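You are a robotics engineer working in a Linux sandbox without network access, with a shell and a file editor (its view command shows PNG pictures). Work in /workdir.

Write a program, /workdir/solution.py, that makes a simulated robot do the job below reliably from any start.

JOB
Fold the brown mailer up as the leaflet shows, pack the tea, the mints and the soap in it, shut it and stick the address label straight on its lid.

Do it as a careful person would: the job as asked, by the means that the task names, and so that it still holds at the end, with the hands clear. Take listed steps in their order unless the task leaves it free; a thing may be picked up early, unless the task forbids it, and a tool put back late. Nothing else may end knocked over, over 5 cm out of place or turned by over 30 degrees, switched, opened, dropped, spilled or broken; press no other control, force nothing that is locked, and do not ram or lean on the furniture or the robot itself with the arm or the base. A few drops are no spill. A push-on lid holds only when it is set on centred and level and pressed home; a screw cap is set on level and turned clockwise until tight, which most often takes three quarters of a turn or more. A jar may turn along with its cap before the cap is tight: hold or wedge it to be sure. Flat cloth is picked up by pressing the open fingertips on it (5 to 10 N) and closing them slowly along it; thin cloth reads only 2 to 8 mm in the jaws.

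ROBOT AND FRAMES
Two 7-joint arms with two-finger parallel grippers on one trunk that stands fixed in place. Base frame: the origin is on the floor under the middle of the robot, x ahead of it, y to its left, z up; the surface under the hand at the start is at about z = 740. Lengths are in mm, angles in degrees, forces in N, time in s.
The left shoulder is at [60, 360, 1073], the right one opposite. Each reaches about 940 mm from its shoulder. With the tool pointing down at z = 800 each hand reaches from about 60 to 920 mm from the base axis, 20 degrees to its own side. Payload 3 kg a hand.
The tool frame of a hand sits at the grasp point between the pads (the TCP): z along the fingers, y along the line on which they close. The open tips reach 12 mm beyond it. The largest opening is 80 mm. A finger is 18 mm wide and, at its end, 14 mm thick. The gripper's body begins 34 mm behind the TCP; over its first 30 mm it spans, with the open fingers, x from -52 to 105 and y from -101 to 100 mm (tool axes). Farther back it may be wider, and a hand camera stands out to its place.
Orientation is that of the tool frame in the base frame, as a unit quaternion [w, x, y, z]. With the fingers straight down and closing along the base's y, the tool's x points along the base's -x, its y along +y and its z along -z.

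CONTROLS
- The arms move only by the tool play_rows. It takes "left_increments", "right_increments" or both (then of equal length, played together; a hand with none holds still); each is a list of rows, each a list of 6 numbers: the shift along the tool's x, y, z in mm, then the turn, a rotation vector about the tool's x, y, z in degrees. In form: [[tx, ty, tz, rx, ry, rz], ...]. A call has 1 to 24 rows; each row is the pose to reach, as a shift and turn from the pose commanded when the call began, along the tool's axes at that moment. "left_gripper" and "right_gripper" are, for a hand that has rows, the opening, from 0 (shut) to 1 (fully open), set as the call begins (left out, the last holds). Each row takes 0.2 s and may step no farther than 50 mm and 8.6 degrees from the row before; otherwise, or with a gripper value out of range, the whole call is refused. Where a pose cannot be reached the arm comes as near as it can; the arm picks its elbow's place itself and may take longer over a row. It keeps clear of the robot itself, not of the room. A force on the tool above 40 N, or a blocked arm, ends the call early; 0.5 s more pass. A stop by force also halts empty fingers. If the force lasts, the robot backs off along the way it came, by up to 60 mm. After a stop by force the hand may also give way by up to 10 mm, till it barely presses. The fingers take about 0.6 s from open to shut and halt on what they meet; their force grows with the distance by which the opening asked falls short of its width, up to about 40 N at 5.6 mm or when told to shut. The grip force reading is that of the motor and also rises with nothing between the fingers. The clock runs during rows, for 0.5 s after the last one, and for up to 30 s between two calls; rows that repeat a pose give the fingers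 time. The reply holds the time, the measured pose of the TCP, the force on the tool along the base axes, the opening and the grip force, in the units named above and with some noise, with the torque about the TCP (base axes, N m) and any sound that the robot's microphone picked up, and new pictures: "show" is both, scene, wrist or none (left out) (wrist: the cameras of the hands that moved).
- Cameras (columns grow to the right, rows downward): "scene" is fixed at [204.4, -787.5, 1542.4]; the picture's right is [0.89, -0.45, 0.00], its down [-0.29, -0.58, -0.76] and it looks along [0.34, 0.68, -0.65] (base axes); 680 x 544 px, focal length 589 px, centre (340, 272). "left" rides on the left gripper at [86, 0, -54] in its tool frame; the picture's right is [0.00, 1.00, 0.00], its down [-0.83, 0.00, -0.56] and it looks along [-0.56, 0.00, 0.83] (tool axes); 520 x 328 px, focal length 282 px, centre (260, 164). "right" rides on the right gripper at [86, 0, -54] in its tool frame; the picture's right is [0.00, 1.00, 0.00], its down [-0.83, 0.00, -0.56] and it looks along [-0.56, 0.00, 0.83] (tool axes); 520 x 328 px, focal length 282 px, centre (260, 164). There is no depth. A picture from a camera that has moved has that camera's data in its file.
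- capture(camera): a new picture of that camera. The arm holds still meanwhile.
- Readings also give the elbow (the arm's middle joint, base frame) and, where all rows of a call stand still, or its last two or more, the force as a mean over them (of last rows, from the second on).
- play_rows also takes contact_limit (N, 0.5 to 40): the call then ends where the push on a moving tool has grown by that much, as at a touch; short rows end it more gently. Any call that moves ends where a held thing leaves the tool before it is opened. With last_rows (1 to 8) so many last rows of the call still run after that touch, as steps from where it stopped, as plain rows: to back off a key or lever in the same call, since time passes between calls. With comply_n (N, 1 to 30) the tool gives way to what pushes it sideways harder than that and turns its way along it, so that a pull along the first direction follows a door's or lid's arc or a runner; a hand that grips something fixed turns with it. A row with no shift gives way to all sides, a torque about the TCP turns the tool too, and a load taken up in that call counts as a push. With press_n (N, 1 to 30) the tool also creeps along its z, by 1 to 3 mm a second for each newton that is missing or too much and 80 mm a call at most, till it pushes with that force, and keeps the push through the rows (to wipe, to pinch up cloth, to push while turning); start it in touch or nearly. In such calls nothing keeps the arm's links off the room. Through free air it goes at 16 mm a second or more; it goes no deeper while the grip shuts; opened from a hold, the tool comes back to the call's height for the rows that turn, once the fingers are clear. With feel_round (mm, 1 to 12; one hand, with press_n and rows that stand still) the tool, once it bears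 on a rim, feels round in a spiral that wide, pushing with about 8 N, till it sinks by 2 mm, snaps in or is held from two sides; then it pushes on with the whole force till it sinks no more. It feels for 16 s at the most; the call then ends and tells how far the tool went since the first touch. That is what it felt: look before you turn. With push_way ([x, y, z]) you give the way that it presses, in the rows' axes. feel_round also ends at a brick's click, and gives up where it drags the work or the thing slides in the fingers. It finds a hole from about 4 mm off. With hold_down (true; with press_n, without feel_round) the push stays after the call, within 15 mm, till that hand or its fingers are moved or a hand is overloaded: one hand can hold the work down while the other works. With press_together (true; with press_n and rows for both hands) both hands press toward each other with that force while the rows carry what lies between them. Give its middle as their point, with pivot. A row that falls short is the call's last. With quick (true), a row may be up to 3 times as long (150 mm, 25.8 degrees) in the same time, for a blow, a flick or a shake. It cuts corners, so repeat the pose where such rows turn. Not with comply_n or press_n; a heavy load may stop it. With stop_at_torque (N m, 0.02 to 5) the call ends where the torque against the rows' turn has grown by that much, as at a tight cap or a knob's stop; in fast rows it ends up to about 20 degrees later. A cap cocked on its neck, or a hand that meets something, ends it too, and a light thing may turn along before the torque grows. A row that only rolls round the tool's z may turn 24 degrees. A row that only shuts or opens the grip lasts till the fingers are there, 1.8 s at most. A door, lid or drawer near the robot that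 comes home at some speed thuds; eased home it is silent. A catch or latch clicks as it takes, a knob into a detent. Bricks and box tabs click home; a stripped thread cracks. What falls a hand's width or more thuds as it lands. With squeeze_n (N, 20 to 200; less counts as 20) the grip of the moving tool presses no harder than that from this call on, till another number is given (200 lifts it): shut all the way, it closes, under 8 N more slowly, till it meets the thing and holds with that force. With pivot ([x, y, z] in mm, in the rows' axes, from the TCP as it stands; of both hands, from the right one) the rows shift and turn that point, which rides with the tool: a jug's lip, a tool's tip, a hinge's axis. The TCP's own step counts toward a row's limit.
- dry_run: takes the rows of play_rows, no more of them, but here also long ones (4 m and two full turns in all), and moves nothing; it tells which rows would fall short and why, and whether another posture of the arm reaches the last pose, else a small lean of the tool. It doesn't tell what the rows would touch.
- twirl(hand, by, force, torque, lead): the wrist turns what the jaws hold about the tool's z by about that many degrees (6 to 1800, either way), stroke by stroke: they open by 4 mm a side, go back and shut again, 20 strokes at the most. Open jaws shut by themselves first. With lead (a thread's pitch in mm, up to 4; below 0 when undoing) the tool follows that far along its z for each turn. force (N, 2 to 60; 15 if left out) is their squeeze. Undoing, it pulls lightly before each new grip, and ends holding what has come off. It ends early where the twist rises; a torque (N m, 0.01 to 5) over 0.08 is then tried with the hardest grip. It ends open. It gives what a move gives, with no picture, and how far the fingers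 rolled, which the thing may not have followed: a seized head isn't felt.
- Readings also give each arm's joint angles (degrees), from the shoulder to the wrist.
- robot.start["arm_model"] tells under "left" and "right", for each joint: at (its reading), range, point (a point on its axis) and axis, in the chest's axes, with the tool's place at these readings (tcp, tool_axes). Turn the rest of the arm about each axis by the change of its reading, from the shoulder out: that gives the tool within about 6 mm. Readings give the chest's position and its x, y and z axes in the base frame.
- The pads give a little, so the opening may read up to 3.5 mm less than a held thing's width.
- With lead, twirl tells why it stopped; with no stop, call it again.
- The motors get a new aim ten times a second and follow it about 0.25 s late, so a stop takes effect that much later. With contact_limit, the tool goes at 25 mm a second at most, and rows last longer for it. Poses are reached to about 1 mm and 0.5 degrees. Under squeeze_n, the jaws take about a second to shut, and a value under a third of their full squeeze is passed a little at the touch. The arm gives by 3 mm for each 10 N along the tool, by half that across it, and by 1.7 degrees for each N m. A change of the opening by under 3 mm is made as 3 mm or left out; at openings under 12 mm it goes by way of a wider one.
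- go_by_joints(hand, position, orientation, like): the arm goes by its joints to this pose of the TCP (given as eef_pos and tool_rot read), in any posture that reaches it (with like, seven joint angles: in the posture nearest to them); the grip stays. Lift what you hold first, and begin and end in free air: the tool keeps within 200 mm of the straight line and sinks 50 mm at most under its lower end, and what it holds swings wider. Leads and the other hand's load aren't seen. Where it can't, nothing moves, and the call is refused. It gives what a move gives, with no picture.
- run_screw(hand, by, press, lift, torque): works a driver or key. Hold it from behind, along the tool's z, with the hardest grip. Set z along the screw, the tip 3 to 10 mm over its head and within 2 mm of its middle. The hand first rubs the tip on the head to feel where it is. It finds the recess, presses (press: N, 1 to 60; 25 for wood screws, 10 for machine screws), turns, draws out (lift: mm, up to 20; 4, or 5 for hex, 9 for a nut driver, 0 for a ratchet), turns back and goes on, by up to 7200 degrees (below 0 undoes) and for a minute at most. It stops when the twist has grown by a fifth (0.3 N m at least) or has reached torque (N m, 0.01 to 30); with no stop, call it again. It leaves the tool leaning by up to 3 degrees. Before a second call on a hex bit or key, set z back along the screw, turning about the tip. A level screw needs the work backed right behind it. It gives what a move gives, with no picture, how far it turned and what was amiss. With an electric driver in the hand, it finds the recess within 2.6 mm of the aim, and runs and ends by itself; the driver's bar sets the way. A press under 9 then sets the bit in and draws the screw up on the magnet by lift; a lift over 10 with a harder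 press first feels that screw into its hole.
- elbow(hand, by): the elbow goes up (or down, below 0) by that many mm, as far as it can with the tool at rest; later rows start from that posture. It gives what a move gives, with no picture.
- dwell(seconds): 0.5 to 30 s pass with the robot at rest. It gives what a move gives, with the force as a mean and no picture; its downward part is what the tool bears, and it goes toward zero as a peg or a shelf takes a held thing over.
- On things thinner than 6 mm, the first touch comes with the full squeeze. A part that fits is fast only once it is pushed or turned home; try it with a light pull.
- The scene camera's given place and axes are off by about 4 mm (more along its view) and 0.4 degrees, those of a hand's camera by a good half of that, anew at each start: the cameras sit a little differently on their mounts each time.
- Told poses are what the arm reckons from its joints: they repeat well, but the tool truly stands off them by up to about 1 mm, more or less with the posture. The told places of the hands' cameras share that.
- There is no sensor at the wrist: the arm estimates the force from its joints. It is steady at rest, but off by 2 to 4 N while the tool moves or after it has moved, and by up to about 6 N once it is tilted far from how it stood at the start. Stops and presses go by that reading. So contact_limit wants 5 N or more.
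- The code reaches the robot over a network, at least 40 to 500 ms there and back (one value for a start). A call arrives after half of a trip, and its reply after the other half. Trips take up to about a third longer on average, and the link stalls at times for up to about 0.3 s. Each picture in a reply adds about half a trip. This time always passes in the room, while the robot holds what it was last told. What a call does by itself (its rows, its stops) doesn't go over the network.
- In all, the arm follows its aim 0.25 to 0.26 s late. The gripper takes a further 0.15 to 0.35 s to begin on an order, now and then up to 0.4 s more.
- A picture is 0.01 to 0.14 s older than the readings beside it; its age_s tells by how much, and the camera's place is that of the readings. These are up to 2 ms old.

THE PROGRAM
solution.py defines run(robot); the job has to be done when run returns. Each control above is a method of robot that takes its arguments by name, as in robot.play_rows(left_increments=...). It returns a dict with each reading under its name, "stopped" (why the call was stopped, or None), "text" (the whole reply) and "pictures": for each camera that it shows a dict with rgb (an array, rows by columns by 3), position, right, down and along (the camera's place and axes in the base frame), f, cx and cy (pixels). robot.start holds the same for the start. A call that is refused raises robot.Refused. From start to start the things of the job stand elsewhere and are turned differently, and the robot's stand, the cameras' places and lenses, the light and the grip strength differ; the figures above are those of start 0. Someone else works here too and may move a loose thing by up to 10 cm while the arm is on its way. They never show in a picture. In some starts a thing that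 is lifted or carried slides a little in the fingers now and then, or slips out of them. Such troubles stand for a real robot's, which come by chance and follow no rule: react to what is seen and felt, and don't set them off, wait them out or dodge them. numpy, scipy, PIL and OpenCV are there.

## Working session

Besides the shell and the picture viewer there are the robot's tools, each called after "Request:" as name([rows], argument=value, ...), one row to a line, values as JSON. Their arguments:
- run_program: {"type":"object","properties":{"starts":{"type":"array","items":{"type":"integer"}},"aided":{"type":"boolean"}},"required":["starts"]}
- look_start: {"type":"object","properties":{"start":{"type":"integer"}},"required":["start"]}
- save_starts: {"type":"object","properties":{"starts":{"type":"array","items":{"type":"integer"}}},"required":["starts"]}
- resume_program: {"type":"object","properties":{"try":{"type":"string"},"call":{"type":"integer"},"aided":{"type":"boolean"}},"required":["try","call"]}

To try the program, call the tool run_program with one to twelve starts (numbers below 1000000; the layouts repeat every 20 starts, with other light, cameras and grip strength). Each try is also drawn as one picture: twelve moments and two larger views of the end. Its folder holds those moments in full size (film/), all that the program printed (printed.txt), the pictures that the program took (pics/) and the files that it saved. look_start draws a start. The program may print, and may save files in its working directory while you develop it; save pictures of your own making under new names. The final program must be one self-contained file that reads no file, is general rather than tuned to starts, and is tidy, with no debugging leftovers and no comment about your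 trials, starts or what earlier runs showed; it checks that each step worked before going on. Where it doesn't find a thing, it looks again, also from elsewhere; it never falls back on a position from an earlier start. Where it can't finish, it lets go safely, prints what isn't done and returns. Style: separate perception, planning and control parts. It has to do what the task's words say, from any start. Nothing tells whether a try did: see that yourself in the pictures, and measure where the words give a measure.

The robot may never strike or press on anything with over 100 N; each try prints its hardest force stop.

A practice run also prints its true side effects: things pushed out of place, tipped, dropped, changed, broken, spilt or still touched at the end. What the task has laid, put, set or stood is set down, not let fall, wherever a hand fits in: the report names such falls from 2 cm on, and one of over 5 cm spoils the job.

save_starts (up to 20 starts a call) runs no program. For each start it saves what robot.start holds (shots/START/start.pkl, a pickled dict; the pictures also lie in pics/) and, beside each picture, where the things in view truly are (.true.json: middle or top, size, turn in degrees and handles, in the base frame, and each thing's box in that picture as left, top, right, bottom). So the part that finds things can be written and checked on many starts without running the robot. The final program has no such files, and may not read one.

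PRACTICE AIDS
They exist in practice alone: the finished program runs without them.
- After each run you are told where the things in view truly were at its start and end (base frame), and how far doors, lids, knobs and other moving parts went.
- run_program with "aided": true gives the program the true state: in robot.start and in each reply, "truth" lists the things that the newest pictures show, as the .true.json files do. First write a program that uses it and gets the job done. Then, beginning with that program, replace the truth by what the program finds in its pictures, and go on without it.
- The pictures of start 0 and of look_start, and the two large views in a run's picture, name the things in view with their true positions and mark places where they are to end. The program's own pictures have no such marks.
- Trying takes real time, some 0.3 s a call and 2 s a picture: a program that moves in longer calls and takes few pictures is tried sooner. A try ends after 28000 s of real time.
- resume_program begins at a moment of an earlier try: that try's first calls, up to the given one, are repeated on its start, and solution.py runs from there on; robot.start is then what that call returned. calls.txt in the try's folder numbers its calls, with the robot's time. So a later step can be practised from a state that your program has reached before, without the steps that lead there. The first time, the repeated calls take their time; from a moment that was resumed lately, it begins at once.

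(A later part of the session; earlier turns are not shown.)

```bash
cd /workdir && ls && wc -l src/* dev/* && cat build
```

```text
build
dev
lg
log.txt
mk
mont
pics
runs
shots
solution.py
src
start0
state.txt
tmp
  121 src/10_geometry.py
  177 src/20_things.py
  204 src/30_perception.py
  119 src/40_arm.py
  223 src/50_moves.py
  198 src/60_placement.py
   55 src/65_acts.py
   94 src/70_control.py
   57 dev/fake.py
  108 dev/geo.py
   55 dev/kin.py
   29 dev/opt.py
   24 dev/tail.py
 1464 total
#!/bin/bash
# ./build [extra files]: joins src/*.py into solution.py
cd /workdir; python - "$@" <<'P'
import glob,sys
open('solution.py','w').write('\n\n'.join(open(f).read() for f in sorted(glob.glob('src/*.py'))+sys.argv[1:]))
P
```

```bash
cd /workdir && cat src/10_geometry.py src/20_things.py src/30_perception.py
```

```text
"""Folds a mailer, packs three things in it, shuts it and sticks the address label on its lid.

The parts of the file, in order: geometry, models of the things, perception, planning (the arms,
the hands' paths, where to work), control, and the job. Lengths are in mm, angles in degrees and
forces in N. A pose is a 4 x 4 matrix; a place is (x, y, yaw) on the table.
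"""
import copy
import itertools
import math
from collections import namedtuple

import cv2
import numpy as np
from scipy import sparse
from scipy.spatial.transform import Rotation

# ======================================================================================
# Geometry
# ======================================================================================

TABLE = 740.0
HANDS = ('left', 'right')
OTHER = {'left': 'right', 'right': 'left'}
SIDES = (-1, 1)


def vec(*values):
    return np.array(values, float)


def cos_sin(angle):
    return math.cos(math.radians(angle)), math.sin(math.radians(angle))


def wrapped(angle, period=360):
    return (angle + period / 2) % period - period / 2


def rot_x(angle):
    c, s = cos_sin(angle)
    return np.array([[1, 0, 0], [0, c, -s], [0, s, c]])


def rot_y(angle):
    c, s = cos_sin(angle)
    return np.array([[c, 0, s], [0, 1, 0], [-s, 0, c]])


def rot_z(angle):
    c, s = cos_sin(angle)
    return np.array([[c, -s, 0], [s, c, 0], [0, 0, 1]])


def rot_vec(vector):
    return cv2.Rodrigues(np.radians(np.asarray(vector, float)))[0]


def turn_of(axes):
    return Rotation.from_matrix(axes).as_rotvec(degrees=True)


def pose(point=(0, 0, 0), axes=np.eye(3)):
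    matrix = np.eye(4)
    matrix[:3, :3], matrix[:3, 3] = axes, point
    return matrix


def turned_about(point, axes):
    return pose(point - axes @ point, axes)


def frame_of(place):
    return pose((place[0], place[1], TABLE), rot_z(place[2]))


def place_of(frame):
    return vec(frame[0, 3], frame[1, 3], math.degrees(math.atan2(frame[1, 0], frame[0, 0])))


def moved(frame, points):
    """The points in the parent frame; with a stack of frames, once for each."""
    shift = frame[..., None, :3, 3] if frame.ndim > 2 else frame[:3, 3]
    return np.asarray(points, float) @ frame[..., :3, :3].swapaxes(-1, -2) + shift


def mirrored(hand_pose, side, end=1):
    return np.diag([side, end, 1.0, 1]) @ hand_pose @ np.diag([1, side * end, 1.0, 1])


def raised(hand_pose, by):
    return pose((0, 0, by)) @ hand_pose


def backed(hand_pose, by):
    return hand_pose @ pose((0, 0, -by))


def spaced(start, poses, step, turn):
    """The poses after start, with more put between them so that no step or turn is longer than given."""
    result = []
    for goal in poses:
        shift, swing = goal[:3, 3] - start[:3, 3], turn_of(start[:3, :3].T @ goal[:3, :3])
        count = max(1, math.ceil(np.linalg.norm(shift) / step), math.ceil(np.linalg.norm(swing) / turn))
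        result += [pose(start[:3, 3] + shift * i / count, start[:3, :3] @ rot_vec(swing * i / count))
                   for i in range(1, count + 1)]
        start = goal
    return result


def from_table(table, key):
    """The row of a table at the given value of its first column, without that column."""
    columns = np.array(table, float).T
    return [np.interp(key, columns[0], column) for column in columns[1:]]


def box_distance(points, place, size):
    """Distance of points from a box that stands on the table; below 0 inside it."""
    local = moved(np.linalg.inv(frame_of(place)), points)
    beyond = np.stack([abs(local[..., 0]) - size[0] / 2, abs(local[..., 1]) - size[1] / 2,
                       local[..., 2] - size[2]], -1)
    return np.linalg.norm(np.maximum(beyond, 0), axis=-1) + np.minimum(beyond.max(-1), 0)
# ======================================================================================
# Models of the things
# ======================================================================================

# A flat slab; all but the first of a thing hang on a parent by a hinge (point, direction).
Part = namedtuple('Part', 'outline low high colour parent hinge', defaults=(None, None))

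# The mailer's frame: origin under the middle of the base, x along it, y toward the lid.
CARD = 3.0
MID = CARD / 2
HALF_DEPTH = 61.5
WALL_HEIGHT = 65.1
LID_LENGTH = 119.5
SIDE_HINGE = 103.2
EAR_HINGE, EAR_LENGTH = 99.9, 57.6
WING_HINGE, WING_LENGTH = 92.0, 56.0
LID_HINGE = HALF_DEPTH + WALL_HEIGHT
TUCK_HINGE = LID_HINGE + LID_LENGTH
EARS = [('ear', side, end) for end in SIDES for side in SIDES]

ITEM_SIZES = {'tea': (72, 46, 21), 'soap': (70, 48, 21), 'mints': (62, 42, 18)}
FEEDER_SIZE = (120, 118, 75)
LABEL_SIZE = (62, 85)
LABEL_AHEAD = 42.0
LEAFLET_HEIGHT, LEAFLET_SLOPE = 270, 0.34

CELL = 5.0
CELLS = np.stack(np.meshgrid(np.arange(0, 1250, CELL), np.arange(-900, 900, CELL), indexing='ij'), -1)


def rectangle(x0, x1, y0, y1):
    return np.array([(x0, y0), (x1, y0), (x1, y1), (x0, y1)], float)


def centred(size, y=0):
    return rectangle(-size[0] / 2, size[0] / 2, y - size[1] / 2, y + size[1] / 2)


def mailer_parts():
    def panel(outline, parent=None, hinge=None):
        return Part(np.array(outline, float), 0, CARD, 'card', parent, hinge)

    def both_halves(half):
        return half + [(-x, y) for x, y in reversed(half)]

    parts = {
        'base': panel(centred((2 * SIDE_HINGE, 2 * HALF_DEPTH))),
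        'front': panel(both_halves([(5, -118), (10, -126.7), (100, -126.7), (100, -HALF_DEPTH)]),
                       'base', ((0, -HALF_DEPTH), (-1, 0))),
        'back': panel(rectangle(-100, 100, HALF_DEPTH, LID_HINGE), 'base', ((0, HALF_DEPTH), (1, 0))),
        'lid': panel(rectangle(-WING_HINGE, WING_HINGE, LID_HINGE, TUCK_HINGE), 'back', ((0, LID_HINGE), (1, 0))),
        'tuck': panel(both_halves([(87.3, TUCK_HINGE), (87.3, 285), (82, 298), (68, 304)]),
                      'lid', ((0, TUCK_HINGE), (1, 0))),
    }
    ear = [(EAR_HINGE, 65), (154, 65), (157.5, 68.5), (157.5, 109), (133, 123), (EAR_HINGE, 125)]
    lining = [(238.3, 21), (241, 23), (241, 42), (238.3, 44), (238.3, 56.3), (175, 59)]
    wing = [(WING_HINGE, 129.5), (100, 129.5), (112, 135), (125, 146), (137, 161), (148, 179), (148, 220),
            (WING_HINGE, 239)]
    for side in SIDES:
        def flap(outline, parent, hinge_x):
            return panel(np.array(outline) * (side, 1), parent, ((side * hinge_x, 0), (0, -side)))

        parts['ear', side, -1] = flap(np.array(ear) * (1, -1), 'front', EAR_HINGE)
        parts['ear', side, 1] = flap(ear, 'back', EAR_HINGE)
        parts['wall', side] = flap(rectangle(SIDE_HINGE, 168.3, -63, 63), 'base', SIDE_HINGE)
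        parts['rim', side] = flap(rectangle(168.3, 175, -59.3, 59.3), ('wall', side), 168.3)
        parts['lining', side] = flap(lining + [(x, -y) for x, y in reversed(lining)], ('rim', side), 175)
        parts['wing', side] = flap(wing, 'lid', WING_HINGE)
    return parts


class Thing:
    """Slabs that stand at a place on the table, with the angles of the hinges between them."""

    def __init__(self, parts, place=None):
        self.parts, self.place = parts, place
        self.angles = {}
        self.lies_on = next(iter(parts))

    @property
    def frame(self):
        return frame_of(self.place)

    def like(self, place=None, angles=(), lies_on=None):
        other = copy.copy(self)
        other.place = self.place if place is None else np.array(place, float)
        other.angles = {**self.angles, **dict(angles)}
        other.lies_on = lies_on or self.lies_on
        return other

    def local_frames(self):
        frames = {}
        for name, part in self.parts.items():
            frames[name] = np.eye(4) if part.parent is None else frames[part.parent]
            if self.angles.get(name):
                point, direction = part.hinge
                frames[name] = frames[name] @ turned_about(vec(*point, MID), rot_vec(vec(*direction, 0) * self.angles[name]))
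        level = np.linalg.inv(frames[self.lies_on])
        return {name: level @ frame for name, frame in frames.items()}

    def frames(self):
        frame = self.frame
        return {name: frame @ local for name, local in self.local_frames().items()}

    def outline_points(self, spacing=20):
        """Points along the edges of all slabs, in the thing's own frame."""
        frames = self.local_frames()
        return np.vstack([moved(frames[name], lifted(along_outline(part.outline, spacing)[0], part.high))
                          for name, part in self.parts.items()])


def lifted(points, height):
    return np.c_[points, np.full(len(points), float(height))]


def along_outline(outline, spacing):
    """Points along a polygon, and its direction at each."""
    points, directions = [], []
    for a, b in zip(outline, np.roll(outline, -1, 0)):
        length = np.linalg.norm(b - a)
        count = max(1, round(length / spacing))
        points += [a + (b - a) * (i + 0.5) / count for i in range(count)]
        directions += [(b - a) / length] * count
    return np.array(points), np.array(directions)


def new_item(name):
    return Thing({name: Part(centred(ITEM_SIZES[name]), 0, ITEM_SIZES[name][2], name)})


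def new_feeder():
    top = FEEDER_SIZE[2]
    return Thing({'feeder': Part(centred(FEEDER_SIZE), 0, top, 'dark'),
                  'label': Part(centred(LABEL_SIZE, -LABEL_AHEAD), top, top, 'white')})


def new_label(height):
    return Thing({'label': Part(centred(LABEL_SIZE), height, height, 'white')})


class Room:
    """The table, and what stands on it beside the mailer. The two masks lie over CELLS."""

    def __init__(self, table, leaflet):
        def distances(mask):
            return cv2.distanceTransform(np.pad(mask, 1).astype(np.uint8), cv2.DIST_L2, 5)[1:-1, 1:-1] * CELL

        self.inland_map = distances(table) - distances(~table)
        self.leaflet_map = distances(~leaflet) - distances(leaflet)
        self.feeder, self.items = None, {}

    @staticmethod
    def read(image, points):
        index = ((points[..., :2] - CELLS[0, 0]) / CELL + 0.5).astype(int).clip(0, np.array(image.shape) - 1)
        return image[index[..., 0], index[..., 1]]

    def inland(self, points):
        """How far the points are from the table's edge; below 0 beyond it."""
        return self.read(self.inland_map, points)

    def clearance(self, points, feeder=True):
        """Distance of the points from the leaflet, the feeder and the robot's stand."""
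        height = points[..., 2] - TABLE
        under_slope = points - height[..., None] * vec(LEAFLET_SLOPE, 0, 0)
        distances = [np.maximum(self.read(self.leaflet_map, under_slope), height - LEAFLET_HEIGHT),
                     np.maximum(np.hypot(points[..., 0] - 60, abs(points[..., 1]) - 360) - 85, height - 420),
                     np.maximum(points[..., 0] - 150, height - 10)]
        if feeder and self.feeder:
            distances.append(box_distance(points, self.feeder.place, FEEDER_SIZE))
            distances.append(box_distance(points, place_of(self.feeder.frame @ pose((0, -LABEL_AHEAD, 0))),
                                          (*LABEL_SIZE, FEEDER_SIZE[2])))
        return np.min(distances, 0)

    def items_near(self, points, radii=0):
        """For each item still on the table, its least distance from each set of points."""
        return {name: (box_distance(points, item.place, ITEM_SIZES[name]) - radii).min(-1)
                for name, item in self.items.items()}
# ======================================================================================
# Perception
# ======================================================================================

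# Colours as (ln red/green, ln blue/green), counted from that of the table in the same picture.
TABLE_CHROMA = vec(-0.25, -0.09)
CHROMAS = {'table': (0, 0), 'card': (0.41, -0.13), 'grey': (0.22, 0.15), 'tea': (-0.42, -0.12),
           'mints': (-0.28, 0.55), 'soap': (0.68, 0.32)}
# How far a camera may sit from its told place: shift, then turn, in its own axes.
MOUNT_SPREAD = {'scene': vec(4, 4, 8, 0.4, 0.4, 0.4), 'left': vec(2.5, 2.5, 4, 0.25, 0.25, 0.25),
                'right': vec(2.5, 2.5, 4, 0.25, 0.25, 0.25)}

Fit = namedtuple('Fit', 'thing share doubt')


class View:
    """One picture, sorted into colours. mounts holds the corrections to the cameras' told places."""

    def __init__(self, camera, picture, mounts):
        self.camera, self.mounts = camera, mounts
        self.told = pose(picture['position'], np.array([picture[axis] for axis in ('right', 'down', 'along')]).T)
        self.focal, self.centre = picture['f'], vec(picture['cx'], picture['cy']) - 0.5
        rgb = cv2.GaussianBlur(np.asarray(picture['rgb'], np.float32), (0, 0), 0.7) + 2
        self.shape = rgb.shape[:2]
        chroma = np.log(rgb[..., ::2] / rgb[..., 1:2])
        table, level = TABLE_CHROMA, 120
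        for reach in (0.14, 0.1, 0.07):
            near = np.linalg.norm(chroma[::3, ::3] - table, axis=-1) < reach
            if near.mean() > 0.02:
                table, level = np.median(chroma[::3, ::3][near], 0), np.median(rgb[::3, ::3, 1][near])
        self.chroma, self.light = chroma - table.astype(np.float32), rgb[..., 1] / np.float32(level)
        nearest = np.argmin([((self.chroma - colour) ** 2).sum(-1) for colour in CHROMAS.values()], 0)
        self.colours = {name: (nearest == i) & (self.light > 0.15) for i, name in enumerate(CHROMAS)}
        self.colours['white'] = self.colours['grey'] & (self.light > 1.05)
        self.colours['dark'] = (nearest == list(CHROMAS).index('grey')) & (self.light < 0.75)

    def frame(self, mount=None):
        mount = self.mounts[self.camera] if mount is None else mount
        return self.told @ pose(mount[:3], rot_vec(mount[3:]))

    def project(self, points, mount=None):
        local = moved(np.linalg.inv(self.frame(mount)), points)
        return self.centre + self.focal * local[..., :2] / np.maximum(local[..., 2:], 1)

    def on_level(self, pixels, height):
        frame = self.frame()
        rays = lifted((pixels - self.centre) / self.focal, 1) @ frame[:3, :3].T
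        return frame[:3, 3] + rays * (height - frame[2, 3]) / np.minimum(rays[:, 2:], -1e-3)

    def holds(self, pixels):
        return ((pixels >= 0) & (pixels <= (self.shape[1] - 1, self.shape[0] - 1))).all(-1)

    def read(self, image, pixels):
        """The image at the nearest pixels; 0 outside the picture."""
        inside = self.holds(pixels)
        index = np.where(inside[..., None], pixels + 0.5, 0).astype(int)
        return image[index[..., 1], index[..., 0]] * inside

    def contrast(self, colour):
        """An image that is about 1 on the colour and 0 on what it is told from."""
        if colour == 'white':
            return self.light
        way = np.array(CHROMAS[colour], np.float32)
        return self.chroma @ (way / (way @ way))

    def ground(self, colour):
        """Where the picture shows what a thing of this colour stands out from."""
        if colour == 'white':
            return self.colours['table'] | self.colours['card'] | self.colours['dark']
        return self.colours['table']

    def evidence(self, colour):
        return self.colours[colour].astype(np.int8) - self.ground(colour)

    def silhouette(self, thing, colour):
        mask = np.zeros(self.shape, np.uint8)
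        for name, frame in thing.frames().items():
            part = thing.parts[name]
            if part.colour == colour:
                low, high = (self.project(moved(frame, lifted(part.outline, z))) for z in (part.low, part.high))
                walls = np.stack([low, np.roll(low, 1, 0), np.roll(high, 1, 0), high], 1)
                for face in (low, high, *walls):
                    cv2.fillPoly(mask, [np.round(face.clip(-9999, 9999) * 16).astype(np.int32)], 1, shift=4)
        return mask


def best_place(thing, views, around, reach, yaws, spacing):
    """Coarse search for the place near another at which the thing's slabs fall on their own colours."""
    frames, spots = thing.local_frames(), {}
    for name, part in thing.parts.items():
        low, high = part.outline.min(0), part.outline.max(0)
        axes = [np.linspace(a + 2, b - 2, max(2, round((b - a) / spacing) + 1)) for a, b in zip(low, high)]
        outline = part.outline.astype(np.float32)
        inner = [p for p in itertools.product(*axes) if cv2.pointPolygonTest(outline, p, False) > 0]
        spots.setdefault(part.colour, []).extend(moved(frames[name], lifted(np.reshape(inner, (-1, 2)), part.high)))
    evidence = [(view, colour, view.evidence(colour)) for view in views for colour in spots]
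    steps = np.linspace(-1, 1, 9)
    centre, turn = vec(*around[:2]), abs(yaws[1] - yaws[0])
    for _ in range(4):
        shifts = lifted(centre + reach * np.array(list(itertools.product(steps, steps))), TABLE)
        scores = np.array([sum(view.read(image, view.project(shifts[:, None] + spots[colour] @ rot_z(yaw).T)).sum(1)
                               for view, colour, image in evidence) for yaw in yaws])
        row, column = np.unravel_index(scores.argmax(), scores.shape)
        centre, yaw = shifts[column, :2], yaws[row]
        reach, yaws, turn = reach / 2.5, yaw + turn * steps, turn / 2.5
    return vec(*centre, wrapped(yaw))


def best_angle(thing, views, names, angles):
    """The angle of the named hinges at which the mailer's silhouette explains the pictures best."""
    evidence = [view.evidence('card') for view in views]

    def score(angle):
        guess = thing.like(angles=dict.fromkeys(names, angle))
        return sum(int(image[view.silhouette(guess, 'card') > 0].sum()) for view, image in zip(views, evidence))
    return float(max(angles, key=score))


def match_edges(thing, view, colour, reach):
    """Where the picture shows the silhouette's edges: (part, its points, normals, pixels found) for each part."""
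    mask, contrast = view.silhouette(thing, colour), view.contrast(colour)
    offsets = np.arange(-reach - 2.5, reach + 2.6, 0.5)
    matches = []
    for name, frame in thing.frames().items():
        part = thing.parts[name]
        if part.colour != colour:
            continue
        flat, direction = along_outline(part.outline, 4)
        low, high = (view.project(moved(frame, lifted(flat, z))) for z in (part.low, part.high))
        tangent = view.project(moved(frame, lifted(flat + direction, part.high))) - high
        normal = tangent[:, ::-1] * (1, -1) / (np.linalg.norm(tangent, axis=1, keepdims=True) + 1e-9)
        for way in (normal, -normal):
            upper = ((high - low) * way).sum(1) >= 0
            pixel = np.where(upper[:, None], high, low)
            line = pixel[:, None] + offsets[:, None] * way[:, None]
            free = view.holds(line).all(1) & (view.read(mask, pixel + 2 * way) + view.read(mask, pixel + 4 * way) == 0)
            free &= view.read(mask, pixel - 3 * way) > 0
            if not free.any():
                continue
            line = line[free].astype(np.float32)
            profile = cv2.remap(contrast, line[..., 0], line[..., 1], cv2.INTER_LINEAR)
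            own, ground = view.read(view.colours[colour], line), view.read(view.ground(colour), line)
            drop = np.where(own[:, :-10] & ground[:, 10:], profile[:, 3:-7] - profile[:, 7:-3], 0)
            around = drop.argmax(1)[:, None] + np.arange(11)
            window = np.take_along_axis(profile, around, 1)
            inner, outer = window[:, :2].mean(1, keepdims=True), window[:, -2:].mean(1, keepdims=True)
            cover = ((window - outer) / np.maximum(inner - outer, 0.1)).clip(0, 1).sum(1)
            offset = offsets[around[:, 0]] + 0.5 * (cover - 0.5)
            clear = drop.max(1) > 0.2
            wrong = ~clear & (own.all(1) | ground.all(1))
            points = np.c_[flat, np.where(upper, part.high, part.low)][free]
            found = pixel[free] + np.where(clear, offset, np.nan)[:, None] * way[free]
            matches.append((name, points[clear | wrong], way[free][clear | wrong], found[clear | wrong]))
    return matches


def fit_edges(thing, views, colour, hinges=(), calibrate=False):
    """Refines the thing's place and named hinges, and the cameras' mounts if asked, by its edges.

    share is the part of the edges in plain sight that lie where the result has them; doubt is how far
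    the thing could be off, in mm.
    """
    mounts = views[0].mounts
    cameras = sorted({view.camera for view in views}) if calibrate else []
    own = 3 + len(hinges)
    values = np.r_[thing.place, [thing.angles.get(name, 0) for name in hinges], *[mounts[c] for c in cameras]]
    expected = np.r_[values[:own], np.zeros(6 * len(cameras))]
    spread = np.r_[50, 50, 30, [15] * len(hinges), *[MOUNT_SPREAD[c] for c in cameras]]

    def guess(values):
        return thing.like(values[:3], zip(hinges, values[3:own]))

    def misses(values, matches):
        frames, tried = guess(values).frames(), dict(zip(cameras, values[own:].reshape(-1, 6)))
        return np.concatenate([[]] + [((view.project(moved(frames[name], points), tried.get(view.camera)) - found) * way).sum(1)
                                      for view, (name, points, way, found) in matches])

    for reach, tolerance in ((9, 5), (6, 2.5), (3, 1.2), (2, 0.8), (2, 0.8)):
        matches = [(view, match) for view in views for match in match_edges(guess(values), view, colour, reach)]
        miss = misses(values, matches)
        seen = ~np.isnan(miss)
        slopes = np.array([misses(values + step, matches) - miss for step in 0.01 * np.eye(len(values))]).T[seen] / 0.01
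        change = np.zeros(len(values))
        for _ in range(4):
            weight = 0.25 / (1 + ((miss[seen] + slopes @ change) / tolerance) ** 2) ** 2
            information = slopes.T * weight @ slopes + np.diag(spread ** -2.0)
            change = -np.linalg.solve(information, slopes.T * weight @ miss[seen] + (values - expected) / spread ** 2)
        values = values + change
        mounts.update(zip(cameras, values[own:].reshape(-1, 6)))
    size = np.ptp(thing.outline_points()[:, :2], axis=0).max() / 2
    doubt = np.sqrt(np.diag(np.linalg.inv(information))[:3]) * (1, 1, math.radians(size))
    return Fit(guess(values), np.sum(abs(miss) < 1.5) / max(len(miss), 20), doubt.max())


def colour_centres(views, colour, height, least_area):
    """Middles of the patches of a colour on a level above the table's working area, the largest first."""
    xs, ys = np.arange(120, 950, 4.0), np.arange(-720, 720, 4.0)
    cells = np.stack(np.meshgrid(xs, ys, [TABLE + height], indexing='ij'), -1)[:, :, 0]
    votes = sum(view.read(view.evidence(colour), view.project(cells)) for view in views)
    mask = cv2.morphologyEx((votes > 0).astype(np.uint8), cv2.MORPH_CLOSE, np.ones((3, 3)))
    mask = cv2.morphologyEx(mask, cv2.MORPH_OPEN, np.ones((4, 4)))
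    _, _, stats, centres = cv2.connectedComponentsWithStats(mask)
    areas = stats[1:, cv2.CC_STAT_AREA] * 16
    return [vec(xs[0], ys[0]) + 4 * centres[1 + i, ::-1] for i in np.argsort(-areas) if areas[i] > least_area]
```

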